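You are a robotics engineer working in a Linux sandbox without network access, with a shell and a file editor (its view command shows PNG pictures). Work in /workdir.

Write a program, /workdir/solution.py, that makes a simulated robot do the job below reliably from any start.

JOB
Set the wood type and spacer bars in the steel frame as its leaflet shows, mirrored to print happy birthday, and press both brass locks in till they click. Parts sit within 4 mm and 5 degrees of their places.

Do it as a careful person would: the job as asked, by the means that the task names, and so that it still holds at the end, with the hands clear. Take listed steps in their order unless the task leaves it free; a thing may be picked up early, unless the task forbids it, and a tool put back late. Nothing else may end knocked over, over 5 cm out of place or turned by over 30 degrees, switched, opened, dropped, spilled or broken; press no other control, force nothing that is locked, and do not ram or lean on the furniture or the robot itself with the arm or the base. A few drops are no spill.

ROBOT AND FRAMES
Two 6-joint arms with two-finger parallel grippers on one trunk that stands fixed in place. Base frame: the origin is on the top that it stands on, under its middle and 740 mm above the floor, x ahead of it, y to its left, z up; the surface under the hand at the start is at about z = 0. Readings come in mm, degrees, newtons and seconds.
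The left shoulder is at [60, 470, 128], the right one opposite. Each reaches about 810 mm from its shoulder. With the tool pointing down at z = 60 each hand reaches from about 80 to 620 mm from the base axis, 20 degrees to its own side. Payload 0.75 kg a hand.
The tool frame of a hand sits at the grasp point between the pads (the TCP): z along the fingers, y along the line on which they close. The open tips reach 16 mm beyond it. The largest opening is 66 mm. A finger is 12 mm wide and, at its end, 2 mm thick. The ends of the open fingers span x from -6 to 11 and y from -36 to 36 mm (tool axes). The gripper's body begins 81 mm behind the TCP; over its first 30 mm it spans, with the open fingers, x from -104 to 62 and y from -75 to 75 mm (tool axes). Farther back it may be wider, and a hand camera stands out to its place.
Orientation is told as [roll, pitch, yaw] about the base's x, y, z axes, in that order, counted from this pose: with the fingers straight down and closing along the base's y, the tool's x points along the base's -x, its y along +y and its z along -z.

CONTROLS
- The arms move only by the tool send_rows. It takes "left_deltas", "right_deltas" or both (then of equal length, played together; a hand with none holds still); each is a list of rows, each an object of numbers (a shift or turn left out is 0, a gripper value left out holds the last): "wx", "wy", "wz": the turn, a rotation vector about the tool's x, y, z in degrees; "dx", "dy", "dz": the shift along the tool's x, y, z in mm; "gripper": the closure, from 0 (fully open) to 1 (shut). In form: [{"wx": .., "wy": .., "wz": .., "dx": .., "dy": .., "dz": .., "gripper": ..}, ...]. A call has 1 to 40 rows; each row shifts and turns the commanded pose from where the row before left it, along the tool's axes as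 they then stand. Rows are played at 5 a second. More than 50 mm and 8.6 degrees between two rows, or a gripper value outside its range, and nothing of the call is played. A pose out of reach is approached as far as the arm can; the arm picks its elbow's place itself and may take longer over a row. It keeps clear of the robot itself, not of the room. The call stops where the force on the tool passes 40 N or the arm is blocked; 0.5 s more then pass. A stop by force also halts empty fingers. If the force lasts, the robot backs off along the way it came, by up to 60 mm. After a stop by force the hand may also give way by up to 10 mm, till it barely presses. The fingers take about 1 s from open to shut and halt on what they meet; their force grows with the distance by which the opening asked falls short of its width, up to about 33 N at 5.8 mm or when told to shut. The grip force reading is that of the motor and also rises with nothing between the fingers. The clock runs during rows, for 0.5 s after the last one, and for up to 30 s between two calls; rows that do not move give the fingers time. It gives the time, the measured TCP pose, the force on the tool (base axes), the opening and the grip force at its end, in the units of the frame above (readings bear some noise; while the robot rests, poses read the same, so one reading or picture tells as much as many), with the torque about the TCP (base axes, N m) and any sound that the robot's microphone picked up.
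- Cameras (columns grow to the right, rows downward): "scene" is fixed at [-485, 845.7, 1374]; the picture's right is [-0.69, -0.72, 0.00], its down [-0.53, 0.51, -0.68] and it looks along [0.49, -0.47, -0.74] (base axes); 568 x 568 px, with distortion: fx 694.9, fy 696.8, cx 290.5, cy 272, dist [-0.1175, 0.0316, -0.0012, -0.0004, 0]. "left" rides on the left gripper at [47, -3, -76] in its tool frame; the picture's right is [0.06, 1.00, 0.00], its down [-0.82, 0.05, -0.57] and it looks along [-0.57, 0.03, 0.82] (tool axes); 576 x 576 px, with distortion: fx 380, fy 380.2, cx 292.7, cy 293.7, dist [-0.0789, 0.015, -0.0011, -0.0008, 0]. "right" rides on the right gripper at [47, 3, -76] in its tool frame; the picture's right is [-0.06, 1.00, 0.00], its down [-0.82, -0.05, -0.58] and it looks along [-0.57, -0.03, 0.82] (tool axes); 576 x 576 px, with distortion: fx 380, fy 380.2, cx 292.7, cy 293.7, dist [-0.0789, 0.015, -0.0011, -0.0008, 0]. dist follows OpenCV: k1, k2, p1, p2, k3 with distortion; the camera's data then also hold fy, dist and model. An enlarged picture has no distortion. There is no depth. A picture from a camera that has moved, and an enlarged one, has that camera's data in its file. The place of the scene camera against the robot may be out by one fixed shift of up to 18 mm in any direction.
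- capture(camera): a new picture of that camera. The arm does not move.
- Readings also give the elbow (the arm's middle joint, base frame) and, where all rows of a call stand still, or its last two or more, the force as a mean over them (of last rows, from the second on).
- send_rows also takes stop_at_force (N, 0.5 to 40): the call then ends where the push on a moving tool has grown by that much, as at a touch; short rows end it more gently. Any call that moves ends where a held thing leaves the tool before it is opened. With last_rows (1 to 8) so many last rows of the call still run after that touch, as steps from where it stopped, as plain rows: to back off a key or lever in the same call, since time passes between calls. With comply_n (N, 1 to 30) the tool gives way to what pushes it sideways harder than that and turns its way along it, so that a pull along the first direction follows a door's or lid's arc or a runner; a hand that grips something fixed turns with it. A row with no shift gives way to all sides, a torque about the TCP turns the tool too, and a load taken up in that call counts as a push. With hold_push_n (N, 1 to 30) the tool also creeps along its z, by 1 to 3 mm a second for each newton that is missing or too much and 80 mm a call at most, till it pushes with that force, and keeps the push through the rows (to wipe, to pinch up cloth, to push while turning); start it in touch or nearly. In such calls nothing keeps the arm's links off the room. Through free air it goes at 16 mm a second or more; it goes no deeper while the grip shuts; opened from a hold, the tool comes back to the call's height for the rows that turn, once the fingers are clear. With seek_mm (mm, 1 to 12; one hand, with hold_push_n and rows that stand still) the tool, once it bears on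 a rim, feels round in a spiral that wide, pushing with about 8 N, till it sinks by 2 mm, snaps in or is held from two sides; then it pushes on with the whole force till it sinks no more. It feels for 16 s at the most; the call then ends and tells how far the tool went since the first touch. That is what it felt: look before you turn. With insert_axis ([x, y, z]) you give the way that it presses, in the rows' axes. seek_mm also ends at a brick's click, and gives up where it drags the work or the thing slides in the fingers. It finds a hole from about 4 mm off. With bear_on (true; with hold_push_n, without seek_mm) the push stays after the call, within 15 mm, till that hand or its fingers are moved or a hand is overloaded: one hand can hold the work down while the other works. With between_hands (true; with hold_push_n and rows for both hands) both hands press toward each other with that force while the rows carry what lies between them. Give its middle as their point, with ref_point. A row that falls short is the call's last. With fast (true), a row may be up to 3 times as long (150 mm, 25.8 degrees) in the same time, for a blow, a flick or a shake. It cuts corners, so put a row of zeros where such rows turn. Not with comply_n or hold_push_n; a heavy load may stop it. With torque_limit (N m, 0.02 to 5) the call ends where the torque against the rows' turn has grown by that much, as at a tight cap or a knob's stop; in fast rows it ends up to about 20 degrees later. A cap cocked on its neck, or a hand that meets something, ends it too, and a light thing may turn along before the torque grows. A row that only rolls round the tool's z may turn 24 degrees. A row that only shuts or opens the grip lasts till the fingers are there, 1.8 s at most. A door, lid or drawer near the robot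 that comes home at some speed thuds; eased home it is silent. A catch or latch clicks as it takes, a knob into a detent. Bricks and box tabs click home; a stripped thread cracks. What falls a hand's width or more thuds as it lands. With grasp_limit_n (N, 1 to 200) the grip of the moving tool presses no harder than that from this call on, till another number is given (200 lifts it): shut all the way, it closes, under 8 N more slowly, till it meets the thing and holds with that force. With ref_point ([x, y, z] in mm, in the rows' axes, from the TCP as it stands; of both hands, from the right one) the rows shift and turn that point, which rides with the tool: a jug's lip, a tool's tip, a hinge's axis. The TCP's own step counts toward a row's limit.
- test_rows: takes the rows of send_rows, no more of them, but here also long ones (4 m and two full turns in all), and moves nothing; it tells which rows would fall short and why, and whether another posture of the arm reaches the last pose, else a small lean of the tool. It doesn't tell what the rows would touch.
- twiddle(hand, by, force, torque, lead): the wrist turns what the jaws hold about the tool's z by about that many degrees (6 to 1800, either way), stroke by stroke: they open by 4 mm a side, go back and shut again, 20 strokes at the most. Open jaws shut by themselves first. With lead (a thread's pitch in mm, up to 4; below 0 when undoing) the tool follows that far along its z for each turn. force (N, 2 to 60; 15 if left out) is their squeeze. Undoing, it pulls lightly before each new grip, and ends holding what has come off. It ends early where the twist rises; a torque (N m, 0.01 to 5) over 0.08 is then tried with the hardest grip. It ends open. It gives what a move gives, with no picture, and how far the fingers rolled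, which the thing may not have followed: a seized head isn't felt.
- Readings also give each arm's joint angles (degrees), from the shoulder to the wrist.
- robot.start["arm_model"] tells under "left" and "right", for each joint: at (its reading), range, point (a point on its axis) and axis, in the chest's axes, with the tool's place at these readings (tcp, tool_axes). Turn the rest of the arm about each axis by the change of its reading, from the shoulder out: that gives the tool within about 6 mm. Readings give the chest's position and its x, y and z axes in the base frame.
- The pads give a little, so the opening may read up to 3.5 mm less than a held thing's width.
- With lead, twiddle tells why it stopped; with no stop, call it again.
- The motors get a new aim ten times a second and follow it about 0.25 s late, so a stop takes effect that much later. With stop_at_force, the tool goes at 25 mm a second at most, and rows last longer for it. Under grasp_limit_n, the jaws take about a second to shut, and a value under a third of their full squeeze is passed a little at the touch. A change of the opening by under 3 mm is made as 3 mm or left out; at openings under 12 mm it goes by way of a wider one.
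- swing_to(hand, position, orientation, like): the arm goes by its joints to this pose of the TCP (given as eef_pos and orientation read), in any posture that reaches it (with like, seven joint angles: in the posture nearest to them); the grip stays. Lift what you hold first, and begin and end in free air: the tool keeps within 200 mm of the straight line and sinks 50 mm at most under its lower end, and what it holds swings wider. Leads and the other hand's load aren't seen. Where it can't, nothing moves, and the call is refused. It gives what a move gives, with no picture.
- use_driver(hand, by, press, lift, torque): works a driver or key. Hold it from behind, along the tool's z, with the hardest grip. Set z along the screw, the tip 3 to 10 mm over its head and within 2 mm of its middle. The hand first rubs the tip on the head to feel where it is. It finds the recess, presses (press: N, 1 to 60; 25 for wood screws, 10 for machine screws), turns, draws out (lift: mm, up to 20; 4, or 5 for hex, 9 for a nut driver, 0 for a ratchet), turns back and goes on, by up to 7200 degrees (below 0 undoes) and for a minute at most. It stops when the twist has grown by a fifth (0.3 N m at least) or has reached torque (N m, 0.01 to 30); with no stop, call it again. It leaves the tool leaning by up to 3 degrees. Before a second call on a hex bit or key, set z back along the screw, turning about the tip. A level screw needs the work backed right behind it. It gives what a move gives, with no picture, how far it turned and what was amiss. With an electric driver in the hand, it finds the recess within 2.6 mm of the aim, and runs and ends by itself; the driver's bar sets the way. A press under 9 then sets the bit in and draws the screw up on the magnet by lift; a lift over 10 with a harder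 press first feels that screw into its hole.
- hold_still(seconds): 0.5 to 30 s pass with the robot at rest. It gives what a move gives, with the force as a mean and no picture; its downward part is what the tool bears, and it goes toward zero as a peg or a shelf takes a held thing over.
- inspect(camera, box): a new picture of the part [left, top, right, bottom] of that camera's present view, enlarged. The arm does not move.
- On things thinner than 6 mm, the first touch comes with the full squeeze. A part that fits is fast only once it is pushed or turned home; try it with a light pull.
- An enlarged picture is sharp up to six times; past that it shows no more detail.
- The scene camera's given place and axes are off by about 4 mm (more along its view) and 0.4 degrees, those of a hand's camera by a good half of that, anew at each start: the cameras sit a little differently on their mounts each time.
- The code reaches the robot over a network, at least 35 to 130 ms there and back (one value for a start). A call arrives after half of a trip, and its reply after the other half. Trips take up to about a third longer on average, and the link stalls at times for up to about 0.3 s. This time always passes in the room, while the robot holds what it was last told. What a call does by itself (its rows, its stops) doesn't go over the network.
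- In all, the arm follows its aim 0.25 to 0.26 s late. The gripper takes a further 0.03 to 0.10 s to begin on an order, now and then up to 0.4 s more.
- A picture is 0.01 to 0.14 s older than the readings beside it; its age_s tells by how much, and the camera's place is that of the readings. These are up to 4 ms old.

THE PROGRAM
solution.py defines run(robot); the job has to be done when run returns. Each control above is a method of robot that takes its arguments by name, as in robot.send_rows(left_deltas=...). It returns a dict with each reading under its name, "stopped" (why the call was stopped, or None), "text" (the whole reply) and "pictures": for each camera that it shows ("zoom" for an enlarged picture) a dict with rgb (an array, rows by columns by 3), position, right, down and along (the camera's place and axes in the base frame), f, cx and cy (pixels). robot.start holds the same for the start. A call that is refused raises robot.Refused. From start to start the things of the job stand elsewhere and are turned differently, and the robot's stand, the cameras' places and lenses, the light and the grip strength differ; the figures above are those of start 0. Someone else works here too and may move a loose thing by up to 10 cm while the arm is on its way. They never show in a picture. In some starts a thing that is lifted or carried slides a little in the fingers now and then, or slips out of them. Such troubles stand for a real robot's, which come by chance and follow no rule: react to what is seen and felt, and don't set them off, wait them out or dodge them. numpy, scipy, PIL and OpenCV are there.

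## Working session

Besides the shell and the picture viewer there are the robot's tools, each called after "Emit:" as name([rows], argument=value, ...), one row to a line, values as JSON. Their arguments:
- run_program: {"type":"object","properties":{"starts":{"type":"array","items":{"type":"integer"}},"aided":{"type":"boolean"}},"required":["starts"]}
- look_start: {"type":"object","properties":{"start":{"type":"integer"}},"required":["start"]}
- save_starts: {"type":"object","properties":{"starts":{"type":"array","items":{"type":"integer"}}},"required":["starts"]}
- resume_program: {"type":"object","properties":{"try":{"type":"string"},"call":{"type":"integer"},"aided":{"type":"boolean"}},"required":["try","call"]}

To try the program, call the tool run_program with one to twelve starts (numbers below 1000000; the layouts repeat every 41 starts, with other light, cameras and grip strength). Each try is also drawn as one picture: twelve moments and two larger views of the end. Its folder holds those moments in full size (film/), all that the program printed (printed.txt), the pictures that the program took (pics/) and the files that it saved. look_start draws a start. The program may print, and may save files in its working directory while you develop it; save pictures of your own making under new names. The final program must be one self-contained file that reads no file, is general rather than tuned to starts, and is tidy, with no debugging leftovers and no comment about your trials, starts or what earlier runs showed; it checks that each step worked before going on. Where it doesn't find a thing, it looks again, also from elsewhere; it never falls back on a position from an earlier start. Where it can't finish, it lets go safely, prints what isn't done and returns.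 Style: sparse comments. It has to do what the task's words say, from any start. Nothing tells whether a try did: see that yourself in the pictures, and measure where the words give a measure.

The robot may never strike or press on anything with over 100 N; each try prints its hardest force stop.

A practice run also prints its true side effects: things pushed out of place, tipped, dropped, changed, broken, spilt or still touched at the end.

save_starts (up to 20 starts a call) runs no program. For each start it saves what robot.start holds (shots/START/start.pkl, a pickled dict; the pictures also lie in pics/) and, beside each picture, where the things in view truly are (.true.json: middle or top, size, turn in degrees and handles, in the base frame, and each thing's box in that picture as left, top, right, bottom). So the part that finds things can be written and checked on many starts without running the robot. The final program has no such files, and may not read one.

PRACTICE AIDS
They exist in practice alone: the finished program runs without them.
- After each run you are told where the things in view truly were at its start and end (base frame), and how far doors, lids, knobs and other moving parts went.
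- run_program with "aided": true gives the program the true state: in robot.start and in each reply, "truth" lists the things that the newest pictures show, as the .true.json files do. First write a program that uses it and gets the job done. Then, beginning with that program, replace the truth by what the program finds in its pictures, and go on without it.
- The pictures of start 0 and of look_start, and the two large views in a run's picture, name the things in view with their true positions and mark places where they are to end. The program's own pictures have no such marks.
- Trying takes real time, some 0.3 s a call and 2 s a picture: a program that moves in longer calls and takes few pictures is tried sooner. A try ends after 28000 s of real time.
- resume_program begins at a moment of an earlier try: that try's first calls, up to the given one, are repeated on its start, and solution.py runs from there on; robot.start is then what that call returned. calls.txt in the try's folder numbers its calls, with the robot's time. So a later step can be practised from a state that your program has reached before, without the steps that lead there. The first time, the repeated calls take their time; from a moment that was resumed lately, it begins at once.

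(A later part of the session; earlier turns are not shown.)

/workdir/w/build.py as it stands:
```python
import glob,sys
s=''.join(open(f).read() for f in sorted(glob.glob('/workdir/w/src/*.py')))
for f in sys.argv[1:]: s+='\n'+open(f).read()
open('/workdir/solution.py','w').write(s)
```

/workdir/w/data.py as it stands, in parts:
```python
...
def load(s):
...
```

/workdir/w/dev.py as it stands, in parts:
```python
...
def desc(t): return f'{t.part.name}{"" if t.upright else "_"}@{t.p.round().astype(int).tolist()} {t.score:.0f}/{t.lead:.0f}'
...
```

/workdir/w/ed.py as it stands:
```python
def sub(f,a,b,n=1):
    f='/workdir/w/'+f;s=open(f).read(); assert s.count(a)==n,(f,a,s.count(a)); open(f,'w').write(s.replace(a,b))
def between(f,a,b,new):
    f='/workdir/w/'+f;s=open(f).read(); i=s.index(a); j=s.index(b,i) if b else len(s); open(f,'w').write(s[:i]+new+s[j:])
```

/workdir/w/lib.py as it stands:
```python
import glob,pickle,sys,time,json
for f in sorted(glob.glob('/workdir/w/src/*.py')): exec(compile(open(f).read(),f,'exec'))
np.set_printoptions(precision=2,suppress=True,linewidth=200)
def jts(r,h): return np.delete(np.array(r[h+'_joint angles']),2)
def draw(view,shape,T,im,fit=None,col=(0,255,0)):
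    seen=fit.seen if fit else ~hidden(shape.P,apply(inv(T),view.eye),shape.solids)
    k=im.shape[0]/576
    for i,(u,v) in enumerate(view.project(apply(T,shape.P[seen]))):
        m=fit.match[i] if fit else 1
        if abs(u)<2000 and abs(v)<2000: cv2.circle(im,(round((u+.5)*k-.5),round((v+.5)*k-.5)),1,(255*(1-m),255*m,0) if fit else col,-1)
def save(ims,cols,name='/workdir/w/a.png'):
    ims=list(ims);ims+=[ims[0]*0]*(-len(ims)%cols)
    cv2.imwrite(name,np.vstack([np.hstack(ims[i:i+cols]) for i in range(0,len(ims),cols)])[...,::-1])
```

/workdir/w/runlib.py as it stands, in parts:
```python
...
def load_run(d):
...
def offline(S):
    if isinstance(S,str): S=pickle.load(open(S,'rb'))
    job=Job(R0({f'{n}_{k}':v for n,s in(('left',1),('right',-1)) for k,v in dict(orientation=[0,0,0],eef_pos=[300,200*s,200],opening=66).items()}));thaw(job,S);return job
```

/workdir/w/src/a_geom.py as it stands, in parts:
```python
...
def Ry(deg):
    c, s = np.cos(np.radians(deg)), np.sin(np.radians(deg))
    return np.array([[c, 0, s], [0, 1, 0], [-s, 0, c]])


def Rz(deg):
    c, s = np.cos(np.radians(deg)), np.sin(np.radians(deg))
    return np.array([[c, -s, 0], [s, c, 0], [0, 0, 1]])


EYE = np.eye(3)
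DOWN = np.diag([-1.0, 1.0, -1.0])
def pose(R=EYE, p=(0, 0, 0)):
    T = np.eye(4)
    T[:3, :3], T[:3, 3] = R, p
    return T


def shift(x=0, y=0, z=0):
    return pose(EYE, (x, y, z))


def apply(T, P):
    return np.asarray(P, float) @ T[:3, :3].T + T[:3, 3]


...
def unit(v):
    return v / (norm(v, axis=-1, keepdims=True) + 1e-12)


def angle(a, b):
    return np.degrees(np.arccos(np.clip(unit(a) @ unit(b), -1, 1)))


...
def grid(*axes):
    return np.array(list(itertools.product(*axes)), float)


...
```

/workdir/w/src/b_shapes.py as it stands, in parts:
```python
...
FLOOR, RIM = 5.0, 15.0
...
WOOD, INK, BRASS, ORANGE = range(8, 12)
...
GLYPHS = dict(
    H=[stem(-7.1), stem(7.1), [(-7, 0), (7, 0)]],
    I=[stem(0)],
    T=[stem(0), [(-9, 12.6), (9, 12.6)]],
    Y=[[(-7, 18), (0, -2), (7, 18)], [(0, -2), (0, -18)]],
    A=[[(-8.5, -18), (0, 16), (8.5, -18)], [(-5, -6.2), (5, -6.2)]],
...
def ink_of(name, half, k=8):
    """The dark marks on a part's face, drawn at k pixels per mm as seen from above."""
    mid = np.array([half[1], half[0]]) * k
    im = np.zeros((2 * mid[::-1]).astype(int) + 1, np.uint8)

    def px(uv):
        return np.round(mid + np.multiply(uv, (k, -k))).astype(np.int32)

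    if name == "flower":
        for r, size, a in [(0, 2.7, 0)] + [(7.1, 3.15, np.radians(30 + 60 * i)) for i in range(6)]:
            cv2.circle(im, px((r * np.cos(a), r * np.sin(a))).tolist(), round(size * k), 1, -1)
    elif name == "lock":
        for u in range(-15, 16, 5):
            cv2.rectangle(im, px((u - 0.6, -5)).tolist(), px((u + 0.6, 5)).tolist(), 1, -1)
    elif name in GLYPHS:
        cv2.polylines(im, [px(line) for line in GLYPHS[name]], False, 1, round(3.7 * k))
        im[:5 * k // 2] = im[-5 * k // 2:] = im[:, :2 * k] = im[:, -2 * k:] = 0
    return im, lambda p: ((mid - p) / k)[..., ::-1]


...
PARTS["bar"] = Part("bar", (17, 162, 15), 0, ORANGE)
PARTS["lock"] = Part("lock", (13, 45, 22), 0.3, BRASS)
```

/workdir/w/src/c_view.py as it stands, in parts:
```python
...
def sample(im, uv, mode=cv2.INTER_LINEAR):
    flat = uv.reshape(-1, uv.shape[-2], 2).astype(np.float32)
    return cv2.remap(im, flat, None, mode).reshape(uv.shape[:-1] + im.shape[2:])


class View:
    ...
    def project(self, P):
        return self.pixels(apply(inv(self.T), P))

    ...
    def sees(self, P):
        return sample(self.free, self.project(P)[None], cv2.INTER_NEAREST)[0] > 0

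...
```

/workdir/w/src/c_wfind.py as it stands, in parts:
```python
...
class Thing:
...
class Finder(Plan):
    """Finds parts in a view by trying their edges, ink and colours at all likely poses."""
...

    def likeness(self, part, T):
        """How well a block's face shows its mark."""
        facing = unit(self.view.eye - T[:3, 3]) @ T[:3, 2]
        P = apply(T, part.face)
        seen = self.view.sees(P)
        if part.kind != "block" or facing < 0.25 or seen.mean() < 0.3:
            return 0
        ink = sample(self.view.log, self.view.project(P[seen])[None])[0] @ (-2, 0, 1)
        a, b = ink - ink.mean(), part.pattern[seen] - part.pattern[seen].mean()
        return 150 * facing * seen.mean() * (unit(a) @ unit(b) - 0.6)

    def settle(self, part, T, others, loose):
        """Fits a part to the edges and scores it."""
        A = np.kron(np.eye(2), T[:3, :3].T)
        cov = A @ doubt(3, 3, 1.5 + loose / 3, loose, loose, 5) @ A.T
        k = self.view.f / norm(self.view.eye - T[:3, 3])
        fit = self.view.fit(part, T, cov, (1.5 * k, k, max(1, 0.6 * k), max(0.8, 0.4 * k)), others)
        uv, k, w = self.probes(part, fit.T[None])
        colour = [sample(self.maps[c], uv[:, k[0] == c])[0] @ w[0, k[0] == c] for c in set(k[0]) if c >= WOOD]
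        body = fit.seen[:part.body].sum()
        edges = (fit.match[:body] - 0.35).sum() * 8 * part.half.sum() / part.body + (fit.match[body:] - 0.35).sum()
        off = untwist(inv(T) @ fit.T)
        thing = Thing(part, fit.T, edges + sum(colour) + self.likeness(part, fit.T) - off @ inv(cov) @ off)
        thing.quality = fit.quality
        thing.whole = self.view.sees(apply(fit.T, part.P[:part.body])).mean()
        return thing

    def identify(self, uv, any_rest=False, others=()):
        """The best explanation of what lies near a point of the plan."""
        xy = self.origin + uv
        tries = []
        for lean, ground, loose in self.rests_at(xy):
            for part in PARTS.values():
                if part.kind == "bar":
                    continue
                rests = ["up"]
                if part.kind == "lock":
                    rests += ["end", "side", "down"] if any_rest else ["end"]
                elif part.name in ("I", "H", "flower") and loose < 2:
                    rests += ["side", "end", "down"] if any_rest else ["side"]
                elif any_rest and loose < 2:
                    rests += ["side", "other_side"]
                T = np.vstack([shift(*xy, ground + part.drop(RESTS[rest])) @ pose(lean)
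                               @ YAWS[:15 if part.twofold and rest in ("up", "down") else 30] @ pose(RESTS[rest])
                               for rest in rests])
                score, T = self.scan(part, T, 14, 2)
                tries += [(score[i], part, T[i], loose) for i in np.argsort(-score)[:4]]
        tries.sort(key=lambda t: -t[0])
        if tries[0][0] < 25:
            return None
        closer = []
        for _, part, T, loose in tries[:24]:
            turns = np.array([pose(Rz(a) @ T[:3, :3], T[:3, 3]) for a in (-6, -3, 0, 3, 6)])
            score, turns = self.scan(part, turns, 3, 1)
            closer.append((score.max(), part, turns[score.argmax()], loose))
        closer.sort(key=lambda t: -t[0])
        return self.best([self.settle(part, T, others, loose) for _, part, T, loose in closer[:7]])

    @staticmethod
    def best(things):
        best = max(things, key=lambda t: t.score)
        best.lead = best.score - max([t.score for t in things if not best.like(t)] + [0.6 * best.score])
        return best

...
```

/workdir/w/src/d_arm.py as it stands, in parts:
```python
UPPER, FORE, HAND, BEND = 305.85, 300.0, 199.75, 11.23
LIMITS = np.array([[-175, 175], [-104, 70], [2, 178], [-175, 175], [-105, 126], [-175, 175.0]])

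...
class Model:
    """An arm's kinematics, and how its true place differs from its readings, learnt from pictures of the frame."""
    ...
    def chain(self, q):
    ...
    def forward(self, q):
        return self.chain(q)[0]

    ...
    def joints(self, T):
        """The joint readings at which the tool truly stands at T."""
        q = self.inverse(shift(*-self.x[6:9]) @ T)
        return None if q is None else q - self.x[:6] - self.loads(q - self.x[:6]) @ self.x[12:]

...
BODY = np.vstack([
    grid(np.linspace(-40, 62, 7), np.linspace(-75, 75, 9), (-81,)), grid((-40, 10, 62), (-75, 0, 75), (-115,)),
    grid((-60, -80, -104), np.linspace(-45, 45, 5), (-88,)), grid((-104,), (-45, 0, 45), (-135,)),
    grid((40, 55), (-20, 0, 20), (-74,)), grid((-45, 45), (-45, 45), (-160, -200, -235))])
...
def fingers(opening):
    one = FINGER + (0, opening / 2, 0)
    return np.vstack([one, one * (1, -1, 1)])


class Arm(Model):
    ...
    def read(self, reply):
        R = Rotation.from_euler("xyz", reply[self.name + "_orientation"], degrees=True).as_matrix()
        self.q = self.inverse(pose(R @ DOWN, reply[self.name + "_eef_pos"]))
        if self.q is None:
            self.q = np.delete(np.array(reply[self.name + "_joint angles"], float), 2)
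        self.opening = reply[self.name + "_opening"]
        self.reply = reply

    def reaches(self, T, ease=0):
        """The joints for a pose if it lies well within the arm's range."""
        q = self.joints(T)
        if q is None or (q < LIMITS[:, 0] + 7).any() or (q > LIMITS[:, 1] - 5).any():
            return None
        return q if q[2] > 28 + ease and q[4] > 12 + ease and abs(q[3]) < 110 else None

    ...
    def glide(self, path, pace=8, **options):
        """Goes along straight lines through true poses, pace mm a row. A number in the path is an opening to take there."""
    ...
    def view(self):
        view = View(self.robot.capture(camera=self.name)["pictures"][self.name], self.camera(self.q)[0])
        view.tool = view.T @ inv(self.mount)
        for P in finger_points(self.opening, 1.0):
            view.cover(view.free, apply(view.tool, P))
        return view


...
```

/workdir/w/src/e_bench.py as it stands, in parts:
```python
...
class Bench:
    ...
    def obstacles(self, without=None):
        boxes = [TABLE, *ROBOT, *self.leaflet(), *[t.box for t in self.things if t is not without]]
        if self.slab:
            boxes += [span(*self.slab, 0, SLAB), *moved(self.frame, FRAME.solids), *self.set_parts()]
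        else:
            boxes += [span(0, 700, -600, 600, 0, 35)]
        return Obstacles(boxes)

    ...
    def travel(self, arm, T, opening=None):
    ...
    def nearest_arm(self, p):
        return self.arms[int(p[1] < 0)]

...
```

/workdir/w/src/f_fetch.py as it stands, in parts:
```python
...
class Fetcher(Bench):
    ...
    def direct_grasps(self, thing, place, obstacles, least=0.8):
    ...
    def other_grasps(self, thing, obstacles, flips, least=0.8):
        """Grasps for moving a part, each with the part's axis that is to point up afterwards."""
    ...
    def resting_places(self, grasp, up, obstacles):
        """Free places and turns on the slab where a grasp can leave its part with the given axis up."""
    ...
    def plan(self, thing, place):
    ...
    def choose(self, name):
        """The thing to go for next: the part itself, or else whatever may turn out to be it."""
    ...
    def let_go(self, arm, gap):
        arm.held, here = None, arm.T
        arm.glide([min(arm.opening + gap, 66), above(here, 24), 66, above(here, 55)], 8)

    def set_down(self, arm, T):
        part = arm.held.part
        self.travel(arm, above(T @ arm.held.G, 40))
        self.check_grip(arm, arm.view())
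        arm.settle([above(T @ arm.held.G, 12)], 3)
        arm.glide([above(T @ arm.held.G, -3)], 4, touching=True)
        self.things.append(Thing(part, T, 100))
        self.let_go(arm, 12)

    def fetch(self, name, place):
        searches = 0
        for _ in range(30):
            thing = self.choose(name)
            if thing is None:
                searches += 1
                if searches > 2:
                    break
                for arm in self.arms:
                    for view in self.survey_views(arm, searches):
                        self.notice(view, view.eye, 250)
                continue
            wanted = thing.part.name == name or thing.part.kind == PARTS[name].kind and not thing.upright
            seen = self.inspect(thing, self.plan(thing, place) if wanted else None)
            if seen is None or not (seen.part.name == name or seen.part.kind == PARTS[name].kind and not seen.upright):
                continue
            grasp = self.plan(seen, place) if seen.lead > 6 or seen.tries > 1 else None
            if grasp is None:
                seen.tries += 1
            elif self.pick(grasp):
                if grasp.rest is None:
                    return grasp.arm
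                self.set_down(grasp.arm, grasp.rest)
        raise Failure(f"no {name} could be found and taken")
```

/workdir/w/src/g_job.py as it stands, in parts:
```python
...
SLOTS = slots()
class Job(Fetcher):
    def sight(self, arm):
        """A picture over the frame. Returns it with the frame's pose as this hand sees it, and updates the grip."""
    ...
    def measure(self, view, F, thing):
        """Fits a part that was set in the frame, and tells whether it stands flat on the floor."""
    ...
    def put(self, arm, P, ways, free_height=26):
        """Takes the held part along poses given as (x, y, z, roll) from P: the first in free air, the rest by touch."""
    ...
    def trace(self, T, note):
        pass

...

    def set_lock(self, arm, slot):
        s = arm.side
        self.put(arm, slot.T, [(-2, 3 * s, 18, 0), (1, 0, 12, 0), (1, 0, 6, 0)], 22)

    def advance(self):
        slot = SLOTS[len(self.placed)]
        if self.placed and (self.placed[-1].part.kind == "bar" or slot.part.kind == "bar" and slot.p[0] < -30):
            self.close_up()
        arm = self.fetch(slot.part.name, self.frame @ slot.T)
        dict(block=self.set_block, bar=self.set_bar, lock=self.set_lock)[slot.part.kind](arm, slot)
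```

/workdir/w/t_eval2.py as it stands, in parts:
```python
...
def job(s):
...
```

Emit:
run_program(starts=[0])

```text
start 0: the program ran to its end; ended at 45 s after 704 calls; force stops 0; side effects: none; picture: runs/018_start0/film.png
truly, at the start (base frame, mm): steel type frame middle [325.0, 0.0, 17.0], turned -90.0 degrees; flower block middle [470.0, -24.0, 21.0], turned 157.0 degrees; letter h block middle [214.0, -128.0, 21.0], turned -82.0 degrees; letter a block middle [279.0, 426.0, 12.0], turned -93.0 degrees; letter p block middle [479.0, -337.0, 21.0], turned 104.0 degrees; letter p block middle [295.0, -131.0, 21.0], turned 142.0 degrees; letter y block middle [196.0, -232.0, 21.0], turned 42.0 degrees; flower block middle [482.0, 107.0, 21.0], turned -151.0 degrees; letter b block middle [247.0, -213.0, 21.0], turned -87.0 degrees; letter i block middle [330.0, 380.0, 21.0], turned -34.0 degrees; letter r block middle [439.0, -222.0, 21.0], turned 151.0 degrees; letter t block middle [155.0, 201.0, 12.0], turned -92.0 degrees; letter h block middle [493.0, 41.0, 21.0], turned 61.0 degrees; letter d block middle [136.0, 304.0, 12.0], turned -80.0 degrees; letter a block middle [124.0, -134.0, 12.0], turned 67.0 degrees; letter y block middle [378.0, 390.0, 21.0], turned 46.0 degrees
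truly, at the end (base frame, mm): steel type frame middle [325.0, 0.0, 17.0], turned -90.0 degrees; flower block middle [470.0, -24.0, 21.0], turned 157.0 degrees; letter h block middle [214.0, -128.0, 21.0], turned -82.0 degrees; letter a block middle [279.0, 426.0, 12.0], turned -93.0 degrees; letter p block middle [479.0, -337.0, 21.0], turned 104.0 degrees; letter p block middle [295.0, -131.0, 21.0], turned 142.0 degrees; letter y block middle [196.0, -232.0, 21.0], turned 42.0 degrees; flower block middle [482.0, 107.0, 21.0], turned -151.0 degrees; letter b block middle [247.0, -213.0, 21.0], turned -87.0 degrees; letter i block middle [330.0, 380.0, 21.0], turned -34.0 degrees; letter r block middle [439.0, -222.0, 21.0], turned 151.0 degrees; letter t block middle [155.0, 201.0, 12.0], turned -92.0 degrees; letter h block middle [493.0, 41.0, 21.0], turned 61.0 degrees; letter d block middle [136.0, 304.0, 12.0], turned -80.0 degrees; letter a block middle [124.0, -134.0, 12.0], turned 67.0 degrees; letter y block middle [378.0, 390.0, 21.0], turned 46.0 degrees
[79.55, 18.78, 114.7, -51.13, 78.21, 133.27] right hand would fall short: row 10, 11, 12 (row 10: the arm would meet the robot's body; short by 11.0 mm and 4.0 degrees; no clear posture reaches the last pose from here; it does with the tool turned by [-8.0, 4.0, -12.0] degrees about the base axes)
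[79.55, 18.78, 114.7, -51.13, 78.21, 0] right hand would fall short: row 11, 12, 13 (row 11: the arm would meet the robot's body; short by 12.0 mm and 10.0 degrees; no clear posture reaches the last pose from here; it does with the tool turned by [-8.0, 4.0, -12.0] degrees about the base axes)
[70, 18.78, 114.7, -51.13, 78.21, 133.27] every row is in reach
[79.55, 18.78, 114.7, 0, 60, 133.27] right hand would fall short: row 11, 12, 13 (row 11: the arm would meet the robot's body; short by 4.0 mm and 1.0 degrees; no clear posture reaches the last pose from here; it does with the tool turned by [-9.0, 12.0, -2.0] degrees about the base axes)
```

```bash
cd /workdir/w; cat > t_x.py <<'E'
exec(open('lib.py').read())
import re,collections
D=pickle.load(open('../runs/018_start0/probe.pkl','rb'))
m=Model(-1)
print(collections.Counter(re.sub(r'[-\d.]+','#',t.split('(')[-1].split(';')[0]) for _,_,t in D))
import matplotlib
E
python3 t_x.py 2>&1 | head -5; cat > t_x.py <<'E'
exec(open('lib.py').read())
D=pickle.load(open('../runs/018_start0/probe.pkl','rb'))
m=Model(-1)
ims=[np.full((700,700,3),255,np.uint8) for _ in range(2)]
rows=[]
for q,_,t in D:
    T,ax,p=m.chain(q);w=p[3];bad='no clear posture' in t
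    col=(255,0,0) if bad else (255,180,0) if 'short' in t else (0,150,0)
    cv2.circle(ims[0],(int(150-w[1]),int(600-w[0])),3,col,-1)
    cv2.circle(ims[1],(int(np.hypot(*w[:2])),int(600-w[2])),3,col,-1)
    if bad: rows.append((np.hypot(*w[:2]),w,T[:3,3],q,t.split('(')[-1][:50]))
save(ims,2)
for r in sorted(rows,key=lambda r:-r[0])[:25]: print(*[np.round(x) for x in r[:4]],r[4])
E
python3 t_x.py
```

```text
Counter({'every row is in reach': 533, "row #: the arm would meet the robot's body": 159, 'row #: the arm would meet the other arm': 8})
Traceback (most recent call last):
  File "/workdir/w/t_x.py", line 6, in <module>
    import matplotlib
ModuleNotFoundError: No module named 'matplotlib'
615.0 [ 115. -605.  280.] [ 102. -485.  120.] [-68. -36. 151.  10. 101.  15.] row 16: the arm would meet the robot's body; short
583.0 [ 181. -554.  187.] [ 185. -445.   20.] [ -35.  -16.  161.   32.   59. -146.] row 13: the arm would meet the robot's body; short
580.0 [  95. -572.  245.] [ 110. -498.   60.] [-71. -41. 161.  11.  80.  27.] row 16: the arm would meet the robot's body; short
565.0 [ 109. -554.  273.] [  82. -428.  120.] [ -60.  -49.  158.   12.  109. -162.] row 14: the arm would meet the robot's body; short
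563.0 [ 190. -530.  137.] [ 158. -371.   20.] [ -25.    1.  164.   47.   64. -167.] row 12: the arm would meet the robot's body; short
554.0 [  78. -549.  254.] [ 102. -506.   60.] [-77. -52. 163.  10.  80.  39.] row 15: the arm would meet the robot's body; short
541.0 [  84. -534.  217.] [  62. -511.   20.] [-69. -50. 170.  -4.  69. 158.] row 16: the arm would meet the robot's body; short
523.0 [  19. -523.  252.] [  62. -486.   60.] [-128.  -57.  164.    3.   89.   11.] row 17: the arm would meet the robot's body; short
521.0 [ 180. -489.  287.] [  81. -443.  120.] [ -9. -43. 153.   9. 102.  15.] row 12: the arm would meet the robot's body; short
513.0 [ 225. -461.  247.] [ 173. -417.   60.] [   3.  -26.  152.   15.   70. -144.] row 12: the arm would meet the robot's body; short
513.0 [ 195. -474.  292.] [  95. -458.  120.] [ -2. -40. 150.   4. 100.   7.] row 13: the arm would meet the robot's body; short
501.0 [  60. -497.  309.] [ 111. -458.  120.] [ -90.  -73.  156.   15.  108. -124.] row 15: the arm would meet the robot's body; short
500.0 [  78. -494.  260.] [  74. -494.   60.] [-52. -73. 165.  -1.  88. -52.] row 15: the arm would meet the robot's body; short
497.0 [ 189. -460.  219.] [ 181. -479.   20.] [  5. -29. 161.  -7.  51. 122.] row 13: the arm would meet the robot's body; short
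471.0 [ 140. -450.  248.] [ 162. -514.   60.] [ 14. -51. 164. -22.  67.  93.] row 13: the arm would meet the robot's body; short
469.0 [ 214. -418.  194.] [  77. -363.   60.] [  19.  -15.  158.   29.   79. -156.] row 12: the arm would meet the robot's body; short
468.0 [ 136. -447.  219.] [ 151. -434.   20.] [ 17. -46. 168.   3.  53. -29.] row 12: the arm would meet the robot's body; short
456.0 [  41. -455.  316.] [  77. -444.  120.] [140. -74. 155.  -9. 105. -57.] row 7: the arm would meet the robot's body; short 
452.0 [ 208. -402.  220.] [ 208. -401.   20.] [ 25. -21. 155.   0.  46. 122.] row 12: the arm would meet the robot's body; short
452.0 [  88. -443.  219.] [ 101. -438.   20.] [  44.  -65.  172.   -2.   69. -156.] row 14: the arm would meet the robot's body; short
448.0 [ -26. -448.  185.] [  25. -300.   60.] [165. -31. 171. -60.  64. 135.] row 5: the arm would meet the robot's body; short 
447.0 [ 141. -424.  316.] [ 103. -425.  120.] [ 30. -53. 151.   5.  92.  28.] row 12: the arm would meet the robot's body; short
445.0 [  14. -445.  211.] [  38. -498.   20.] [151. -57. 173.  11.  78.  34.] row 7: the arm would meet the robot's body; short 
440.0 [ 161. -409.  259.] [ 172. -415.   60.] [ 31. -40. 157.  -4.  62.  64.] row 10: the arm would meet the robot's body; short
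439.0 [ 217. -381.  211.] [ 158. -377.   20.] [  30.  -15.  153.   11.   57. -154.] row 14: the arm would meet the robot's body; short
```

View /workdir/w/a.png

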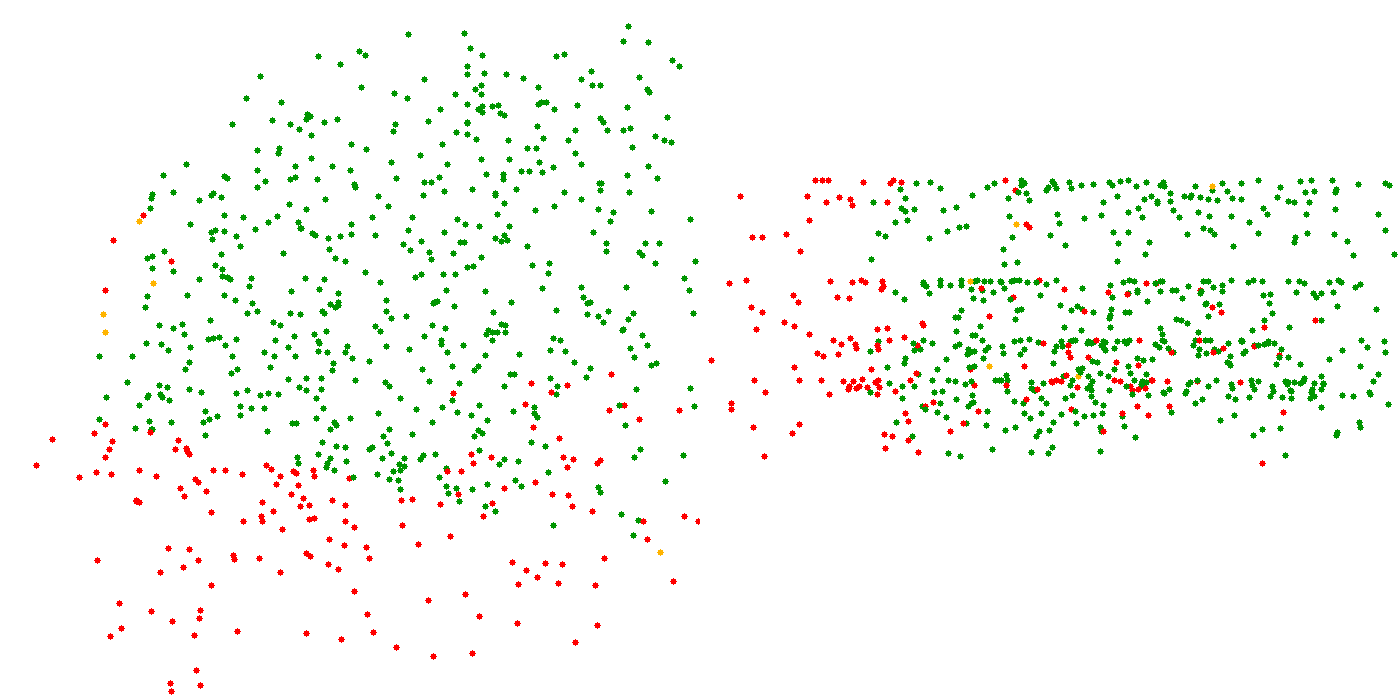

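```bash
cd /workdir/w; cat > t_x.py <<'E'
exec(open('lib.py').read())
from scipy.optimize import differential_evolution
D=pickle.load(open('../runs/018_start0/probe.pkl','rb'))
D=[d for d in D if 'other arm' not in d[2]]
m=Model(-1)
W=[];Z=[];E=[];X=[];Y=[];Q=[]
for q,_,t in D:
    T,ax,p=m.chain(q);W.append(p[3]);Z.append(T[:3,2]);E.append(p[2]);X.append(T[:3,0]);Y.append('no clear posture' in t);Q.append(q)
W,Z,E,X,Y,Q=map(np.array,(W,Z,E,X,Y,Q))
print(len(Y),Y.sum())
ims=[np.full((600,600,3),255,np.uint8) for _ in range(4)]
for w,z,y,q in zip(W,Z,Y,Q):
    col=(255,0,0) if y else (0,150,0)
    k=0 if w[1]>-130 else 1 if w[1]>-230 else 2 if w[1]>-330 else 3
    if w[0]<260:
        a,b=w,w+z*120
        cv2.line(ims[k],(int(150+1.4*a[0]),int(590-1.3*a[2])),(int(150+1.4*b[0]),int(590-1.3*b[2])),col,1)
        cv2.circle(ims[k],(int(150+1.4*a[0]),int(590-1.3*a[2])),3,col,-1)
for im in ims: cv2.line(im,(150,0),(150,600),(0,0,0),1);cv2.line(im,(290,0),(290,600),(0,0,200),1)
save(ims,2)
E
python3 t_x.py
```

```text
692 158
```

View /workdir/w/a.png

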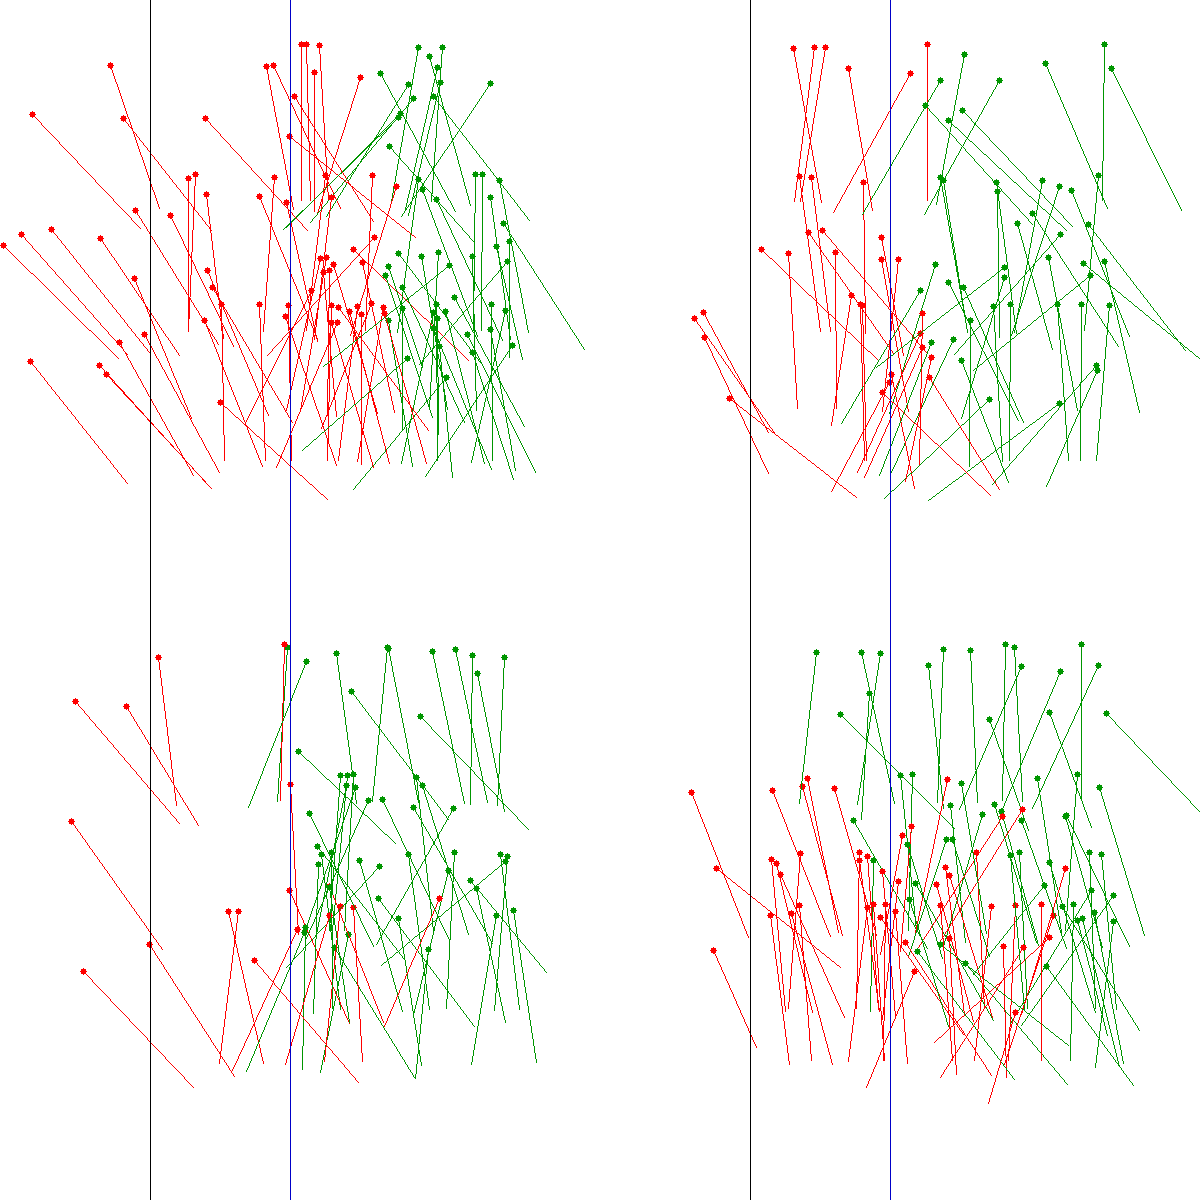

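```bash
cd /workdir/w; cat > t_x.py <<'E'
exec(open('lib.py').read())
D=pickle.load(open('../runs/018_start0/probe.pkl','rb'))
D=[d for d in D if 'other arm' not in d[2]]
m=Model(-1)
ims=[np.full((600,700,3),255,np.uint8) for _ in range(2)]
for q,_,t in D:
    y='no clear posture' in t
    col=(255,0,0) if y else (255,180,0) if 'short' in t else (0,150,0)
    cv2.circle(ims[0],(int(250+3.4*q[0]),int(250-3*q[1])),3,col,-1)
    if q[0]<74:
        T=m.forward(q)
        P=apply(T,np.vstack([BODY,fingers(66)]));d=norm(P[:,:2]-m.shoulder[:2],axis=1)
        cv2.circle(ims[1],(int(d.min()*2),int(590-(180-q[2])*6)),3,col,-1)
for a in (70,75,80): cv2.line(ims[0],(int(250+3.4*a),0),(int(250+3.4*a),600),(0,0,200),1)
for a in (50,100,150): cv2.line(ims[1],(2*a,0),(2*a,600),(0,0,200),1)
for a in (140,150,160): cv2.line(ims[1],(0,590-(180-a)*6),(700,590-(180-a)*6),(0,0,200),1)
save(ims,2)
S=pickle.load(open(glob.glob('../shots/*/start.pkl')[0],'rb'))
print([(j['range']) for j in S['arm_model']['right']['joints']] if 'joints' in S['arm_model']['right'] else S['arm_model']['right'])
E
python3 t_x.py
```

```text
{'at': [51.32, 12.54, 0.0, 75.08, 0.12, 93.6, 50.86], 'range': [[-175.0, 175.0], [-104.0, 70.0], [0.0, 0.0], [2.0, 178.0], [-175.0, 175.0], [-105.0, 126.0], [-175.0, 175.0]], 'point': [[60.0, -470.0, -48.0], [60.0, -470.0, 0.0], [60.0, -470.0, 0.0], [137.0, -373.8, 279.9], [261.9, -217.8, 288.2], [324.4, -139.8, 292.4], [322.8, -141.4, 187.7]], 'axis': [[0.0, 0.0, 1.0], [-0.7807, 0.625, 0.0], [0.0, 0.0, 0.0], [-0.7807, 0.625, 0.0], [0.6244, 0.78, 0.0415], [-0.7807, 0.6249, 0.0021], [-0.015, -0.0153, -0.9998]], 'slides': [False, False, False, False, False, False, False], 'tcp': [321.4, -142.8, 92.7], 'tool_axes': [[-0.9999, -0.0073, 0.0143], [-0.0075, 0.9999, -0.0152], [-0.0142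, -0.0153, -0.9998]]}
```

View /workdir/w/a.png

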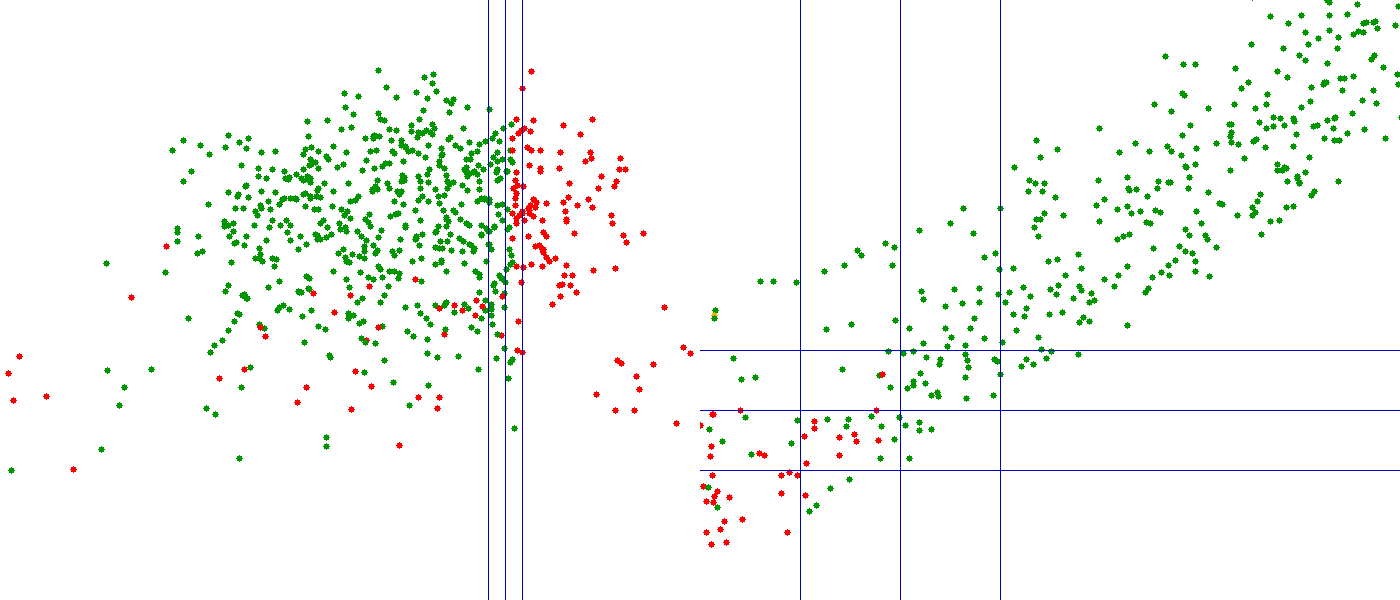

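```bash
cd /workdir/w
cat > e1.py <<'E'
from ed import *
sub('src/d_arm.py','LIMITS = np.array([[-175, 175], [-104, 70]','LIMITS = np.array([[-120, 76.5], [-104, 70]')
sub('src/d_arm.py','(q > LIMITS[:, 1] - 5).any()','(q > LIMITS[:, 1] - (1.5, 5, 5, 5, 5, 5)).any()')
between('src/b_shapes.py','    elif name == "lock":','    elif name in GLYPHS','')
sub('src/b_shapes.py','(13, 45, 22), 0.3, BRASS','(13, 45, 22), 0, BRASS')
between('src/c_wfind.py','    def likeness','    def settle','''    def likeness(self, part, T):
        """How well a part's face shows its letter or its ribs."""
        facing = unit(self.view.eye - apply(T, (0, 0, part.half[2]))) @ T[:3, 2]
        u = np.arange(-17.5, 17.5, 0.5)
        P = apply(T, part.face if part.kind == "block" else grid((-2.5, 0, 2.5), u, part.half[2:]))
        seen = self.view.sees(P)
        if part.kind == "bar" or facing < 0.2 or seen.mean() < 0.3:
            return 0
        shade = sample(self.view.log, self.view.project(P)[None])[0]
        if part.kind == "lock":
            line = shade[:, 1].reshape(3, -1).mean(0)
            line = line - np.polyval(np.polyfit(u, line, 3), u)
            ribs = abs(line @ np.exp(2j * np.pi * u / 5)) / len(u) / (line.std() + 0.02)
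            return 200 * min(2 * facing, 1) * seen.mean() * (ribs - 0.22)
        ink = shade[seen] @ (-2, 0, 1)
        a, b = ink - ink.mean(), part.pattern[seen] - part.pattern[seen].mean()
        return 150 * facing * seen.mean() * (unit(a) @ unit(b) - 0.6)

''')
sub('src/c_wfind.py','''rests += ["end", "side", "down"] if any_rest else ["end"]''','''rests += ["end", "side"] if any_rest else ["end"]''')
sub('src/c_wfind.py','''YAWS[:15 if part.twofold and rest in ("up", "down") else 30]''','''YAWS[:15 if part.twofold and rest in ("up", "down") or part.kind == "lock" else 30]''')
sub('src/c_wfind.py','''        return self.best([self.settle(part, T, others, loose) for _, part, T, loose in closer[:7]])
''','''        things = [self.settle(part, T, others, loose) for _, part, T, loose in closer[:7]]
        return self.best(things + [self.turned_over(t) for t in things if t.part.kind == "lock"])

    def turned_over(self, thing):
        other = copy.copy(thing)
        other.T = thing.T @ pose(Ry(180))
        other.score += self.likeness(thing.part, other.T) - self.likeness(thing.part, thing.T)
        return other
''')
E
python3 e1.py; cat > t_x.py <<'E'
exec(open('runlib.py').read())
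V,M=load_run('../runs/017_start0')
for n,p in [(476,(374,-125,14)),(487,(343,-349,16)),(498,(302,-192,13)),(509,(379,-242,18)),(511,(377,-242,19)),(513,(277,-190,15))]:
    v=V[n];job=offline(v.state)
    f=Finder(v,p,100,job.rests_at)
    t=f.identify(np.round(np.array(p[:2])-f.origin),True)
    print(n,desc(t),t.T[:3,2],'like',f.likeness(t.part,t.T),f.likeness(t.part,t.T@pose(Ry(180))),t.quality)
E
python3 t_x.py; cat t_eval2.py t_rep.py data.py
```

```text
476 lock_@[374, -126, 13] 291/63 [-0.23  0.97 -0.  ] like 63.12625167972512 0 0.7945038953108102
487 lock_@[343, -351, 14] 256/61 [0.28 0.96 0.  ] like 60.96396694812143 0 0.782591684582815
498 lock_@[302, -192, 13] 286/36 [ 0.71 -0.7   0.01] like 0 -35.70279320100025 0.8787848620098565
509 lock@[378, -243, 18] 209/61 [-0.  0.  1.] like 60.756309276750244 0 0.79344861770845
511 lock@[378, -242, 19] 225/60 [ 0.01 -0.01  1.  ] like 59.976522146954366 0 0.6899600493957405
513 lock_@[277, -190, 15] 331/64 [-0.87 -0.5   0.  ] like 63.945795313891615 0 0.8022397457531345
from data import *
from multiprocessing import Pool
def job(s):
    F,V=load(s);t0=time.time();B=Bench.__new__(Bench);B.frame=F;B.things=[];B.placed=[];W=[v for v in V if v.tag=='survey']
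    B.measure_slab(W);t1=time.time()
    for v in W: B.notice(v,v.eye,250)
    truth={}
    for v in V:
        for t in v.truth:
            if 'block' in t['name']: truth[tuple(t['centre'])]=t
    print(s,np.array(B.slab)-F[[0,0,1,1],3],'%.1f'%(t1-t0))
    return s,[(0,t.part.name,t.T,t.score,t.lead,t.whole,t.quality,0) for t in B.things],list(truth.values()),time.time()-t0
if __name__=='__main__':
    R=Pool(2).map(job,STARTS);pickle.dump(R,open('ev.pkl','wb'))
from lib import *
E=[]
for s,out,truth,dt in pickle.load(open('ev.pkl','rb')):
    used=set();line=''
    for t in truth:
        c=np.array(t['centre']);near=[k for k,o in enumerate(out) if norm(o[2][:2,3]-c[:2])<14];used|=set(near)
        name='flower' if 'flower' in t['name'] else t['name'][7].upper()
        if not near: line+=f' MISS {name}{c}';continue
        o=max((out[k] for k in near),key=lambda o:o[3]);up=o[2][2,2]>.75
        yaw=np.degrees(np.arctan2(o[2][1,0],o[2][0,0]));dy=(yaw-t['yaw']-90+180)%360-180
        if PARTS[name].twofold: dy=(dy+90)%180-90
        if t['tilt']>45:
            line+=f' lying {name}:{o[1]}{"UP!" if up else ""} {o[3]:.0f}/{o[4]:.0f}'
        elif o[1]!=name or not up or abs(dy)>10 or o[3]<110: line+=f' BAD {name}{c} t{t["tilt"]}:{o[1]} {up} dy{dy:.0f} {o[3]:.0f}/{o[4]:.0f}'
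        else: E.append(np.r_[o[2][:3,3]+(0,0,1.5)-c,dy,angle(o[2][:3,2],EYE[2])-t['tilt']])
    rest=sorted((o for k,o in enumerate(out) if k not in used),key=lambda o:-o[3]);keep=[]
    for o in rest:
        if all(norm(o[2][:2,3]-k[2][:2,3])>20 for k in keep): keep.append(o)
    print(s,len(truth),'%.0fs'%dt,line,'\n    ',' '.join(f'{o[1][:3]}{"" if o[2][2,2]>.75 else "_"}:{o[3]:.0f}q{o[6]*10:.0f}' for o in keep if o[3]>55))
E=np.array(E);print(E.mean(0),E.std(0),np.abs(E).max(0))
from lib import *
from t_cal import mkview
STARTS=(0,1,3,5,9,11,13,18,22,23,30,33)
def load(s):
    cal=pickle.load(open('/workdir/w/cal.pkl','rb'))
    D=pickle.load(open(f'/workdir/runs/010_start{s}/log.pkl','rb'));st=D['start']
    c=np.array([t for t in st['truth'] if 'frame' in t['name']][0]['centre'],float);F=shift(c[0],c[1],SLAB);V=[]
    for e in D['log']:
        h=e['h'];m=Model(1 if h=='left' else -1);m.x,m.mount,m.cov,m.sightings=cal[s,h]
        v=mkview(m,e['pic'],jts(e['r'],h),66);v.tag=e['tag'];v.truth=e['truth'];v.h=h;V.append(v)
    return F,V
```

```bash
cd /workdir/w; cat > t_x.py <<'E'
exec(open('runlib.py').read())
V,M=load_run('../runs/017_start0')
for n in (482,504):
  job=offline(V[498].state if n==504 else V[476].state);v=V[498 if n==504 else 476];p=(302,-192,13) if n==504 else (374,-125,14)
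  job.allowed=lambda g:True
  old=min(job.things,key=lambda t:norm(t.p-p));job.things.remove(old)
  f=Finder(v,p,100,job.rests_at);t=f.identify(np.round(np.array(p[:2])-f.origin),True);job.things.append(t)
  print([desc(t) for t in job.things])
  ob=job.obstacles(t);place=job.frame@SLOTS[18].T
  for g,up in job.other_grasps(t,ob,True):
    t0=time.time();R=list(job.resting_places(g,up,ob));ok=[T for T in R if next(job.direct_grasps(Thing(t.part,T),place,ob),None)]
    print(g.arm.name,g.arm.joints(g.T).round(),'tilt',angle(g.T[:3,2],-EYE[2]).round(),len(R),len(ok),'%.1f'%(time.time()-t0))
  g=job.plan(t,place);print(g.T,g.rest)
E
python3 t_x.py
```

```text
['lock_@[343, -351, 17] 253/2', 'lock@[143, 524, 11] 44/8', 'lock_@[374, -126, 13] 291/63']
[[  -0.23    0.97    0.    374.65]
 [   0.97    0.23   -0.   -129.29]
 [  -0.      0.     -1.     27.88]
 [   0.      0.      0.      1.  ]] [[  -0.      0.5    -0.87  301.86]
 [  -0.     -0.87   -0.5  -191.88]
 [  -1.      0.      0.     15.5 ]
 [   0.      0.      0.      1.  ]]
['lock@[143, 524, 11] 44/8', 'lock@[377, -242, 20] 100/0', 'lock_@[302, -192, 13] 286/36']
[[   0.71   -0.7     0.01  298.95]
 [  -0.7    -0.71   -0.   -188.94]
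 [   0.01   -0.     -1.     27.21]
 [   0.      0.      0.      1.  ]] [[   0.     -0.5    -0.87  276.86]
 [   0.      0.87   -0.5  -191.88]
 [   1.      0.      0.     15.5 ]
 [   0.      0.      0.      1.  ]]
```

```bash
cd /workdir/w; cat > e1.py <<'E'
from ed import *
between('src/g_job.py','    def set_lock','    def advance','''    def set_lock(self, arm, slot):
        s = arm.side
        ways = [(-3, 4, 11.5, 10), (4, 4, 10.5, 10), (3, 4, 9, 10), (3, -5, 9, 10), (2, -3.5, 7, 3), (0.5, -1.5, 0, 0)]
        self.put(arm, slot.T, [(x, s * y, z, s * roll) for x, y, z, roll in ways], 28)

    def press(self, lock):
        def tip(F, arm, z):
            return F @ pose(Rz(90 * arm.side) @ DOWN, (*lock.p[:2], FLOOR + 2 * lock.part.half[2] + z)) @ shift(-3.5, 0, -16)

        arm = self.nearest_arm(apply(self.frame, lock.p))
        self.travel(arm, tip(self.frame, arm, 70), 66)
        _, F = self.sight(arm)
        arm.settle([0, tip(F, arm, 16)])
        for depth in (2, 12, 22, 32, 42):
            arm.glide([tip(F, arm, -depth)], 4, touching=True)
            self.trace(pose(EYE, (arm.T - tip(F, arm, 0))[:3, 3]), f"press {depth} {arm.reply['text'] if 'lick' in arm.reply['text'] else arm.reply[arm.name + '_wrist_force']}")
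            if "click" in arm.reply["text"]:
                break
        arm.glide([tip(F, arm, 5), tip(F, arm, 30), 66, tip(F, arm, 70)], 8)
        self.measure(*self.sight(arm), lock)

''')
sub('src/f_fetch.py','''        self.things.append(Thing(part, T, 100))
        self.let_go(arm, 12)
''','''        thing = Thing(part, T, 100)
        self.things.append(thing)
        self.let_go(arm, 12)
        return thing
''')
sub('src/f_fetch.py','''        searches = 0
        for _ in range(30):
            thing = self.choose(name)
''','''        searches, staged = 0, None
        for _ in range(30):
            thing, staged = staged or self.choose(name), None
''')
sub('src/f_fetch.py','''                self.set_down(grasp.arm, grasp.rest)''','''                staged = self.set_down(grasp.arm, grasp.rest)''')
E
python3 e1.py; cat > cfg.py <<'E'
RESUME='/workdir/runs/017_start0/state18.pkl';UNTIL=20
def EXTRA(job,spy):
    for t in job.placed[-2:]: job.press(t)
E
python3 build.py dev.py cfg.py
```

```text
(no output)
```

Emit:
resume_program(try="runs/017_start0", call=473)

```text
start 0: the program ran to its end; ended at 1215 s after 37 calls; force stops 0; side effects: type lock2 is still touched; picture: runs/019_start0/film.png
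truly, at the start (base frame, mm): steel type frame middle [325.0, 0.0, 17.0], turned -90.0 degrees; flower block middle [470.0, -24.0, 21.0], turned 157.0 degrees; letter h block middle [214.0, -128.0, 21.0], turned -82.0 degrees; letter a block middle [279.0, 426.0, 12.0], turned -93.0 degrees; letter p block middle [479.0, -337.0, 21.0], turned 104.0 degrees; letter p block middle [295.0, -131.0, 21.0], turned 142.0 degrees; letter y block middle [196.0, -232.0, 21.0], turned 42.0 degrees; flower block middle [482.0, 107.0, 21.0], turned -151.0 degrees; letter b block middle [247.0, -213.0, 21.0], turned -87.0 degrees; letter i block middle [330.0, 380.0, 21.0], turned -34.0 degrees; letter r block middle [439.0, -222.0, 21.0], turned 151.0 degrees; letter t block middle [155.0, 201.0, 12.0], turned -92.0 degrees; letter h block middle [493.0, 41.0, 21.0], turned 61.0 degrees; letter d block middle [136.0, 304.0, 12.0], turned -80.0 degrees; letter a block middle [124.0, -134.0, 12.0], turned 67.0 degrees; letter y block middle [378.0, 390.0, 21.0], turned 46.0 degrees
truly, at the end (base frame, mm): steel type frame middle [326.0, -1.0, 17.0], turned -90.0 degrees; flower block middle [358.0, -68.0, 25.0], turned -90.0 degrees; letter h block middle [358.0, -43.0, 25.0], turned 90.0 degrees; letter a block middle [307.0, 48.0, 25.0], turned -90.0 degrees; letter p block middle [358.0, 22.0, 25.0], turned -90.0 degrees; letter p block middle [358.0, 2.0, 25.0], turned -90.0 degrees; letter y block middle [307.0, 70.0, 25.0], turned -90.0 degrees; flower block middle [358.0, 66.0, 25.0], turned 90.0 degrees; letter i block middle [307.0, -55.0, 25.0], turned 90.0 degrees; letter r block middle [307.0, -39.0, 25.0], turned -90.0 degrees; letter t block middle [307.0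, -18.0, 25.0], turned -90.0 degrees; letter h block middle [307.0, 2.0, 25.0], turned 90.0 degrees; letter d block middle [307.0, 25.0, 25.0], turned -90.0 degrees; letter a block middle [358.0, -20.0, 25.0], turned -90.0 degrees; letter y block middle [358.0, 42.0, 25.0], turned -90.0 degrees; spacer bar middle [281.0, 0.0, 21.0], turned -90.0 degrees
== step 18 call 473 t 1117.4 cpu 1
  [476] inspect lock_@[375, -125, 13] 259/4 -> lock_@[374, -125, 14] 291/63
  [480] pick right True open 43.9/45.0 tilt -0 q [ 47.  24.  83.   1.  72. 122.] rest [ 301.9 -191.9   15.5]
  [487] inspect lock_@[302, -192, 16] 100/0 -> lock_@[302, -191, 15] 333/64
  [491] pick right True open 43.9/45.0 tilt 35 q [  58.   -8.  136.  -38.   25. -123.] rest [ 301.9 -191.9   20. ]
  [498] inspect lock@[302, -192, 20] 100/0 -> lock@[302, -192, 19] 226/63
  [501] pick right True open 12.4/13.0 tilt 25 q [ 57.  21.  90. -12.  89. -34.] 
  [503] sight F [324.7  -1.9   9.2  -0.   -0.   -0.1] G [ 0.1 -2.1  0.2] pad [ 1.6 -1.   7. ] q0.84
      [-3.5 -3.3 11.8 -9.7  0.   0.2] (-3, -4, 11.5, -10)
      [ 1.3 -3.6 10.9 -9.8  0.2  0.2] (4, -4, 10.5, -10)
      [ 1.1 -3.5  9.5 -9.8  0.1  0. ] (3, -4, 9, -10)
      [  1.2   3.4  10.2 -10.3   0.2   0.2] (3, 5, 9, -10)
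      [ 1.4  3.7  9.1 -3.2 -0.  -0.1] (2, 3.5, 7, -3)
      [ 1.2  3.   7.7  0.6 -0.4  0. ] (0.5, 1.5, 0, 0)
Traceback (most recent call last):
  File "solution.py", line 1621, in run
    job.advance()
    ~~~~~~~~~~~^^
  File "solution.py", line 1559, in advance
    dict(block=self.set_block, bar=self.set_bar, lock=self.set_lock)[slot.part.kind](arm, slot)
    ~~~~~~~~~~~~~~~~~~~~~~~~~~~~~~~~~~~~~~~~~~~~~~~~~~~~~~~~~~~~~~~~~~~~~~~~~~~~~~~~^^^^^^^^^^^
  File "solution.py", line 1536, in set_lock
    self.put(arm, slot.T, [(x, s * y, z, s * roll) for x, y, z, roll in ways], 28)
    ~~~~~~~~^^^^^^^^^^^^^^^^^^^^^^^^^^^^^^^^^^^^^^^^^^^^^^^^^^^^^^^^^^^^^^^^^^^^^^
  File "solution.py", line 1458, in put
    raise Mishap(f"the {part.name} does not go down")
<run_path>.Mishap: the lock does not go down
```

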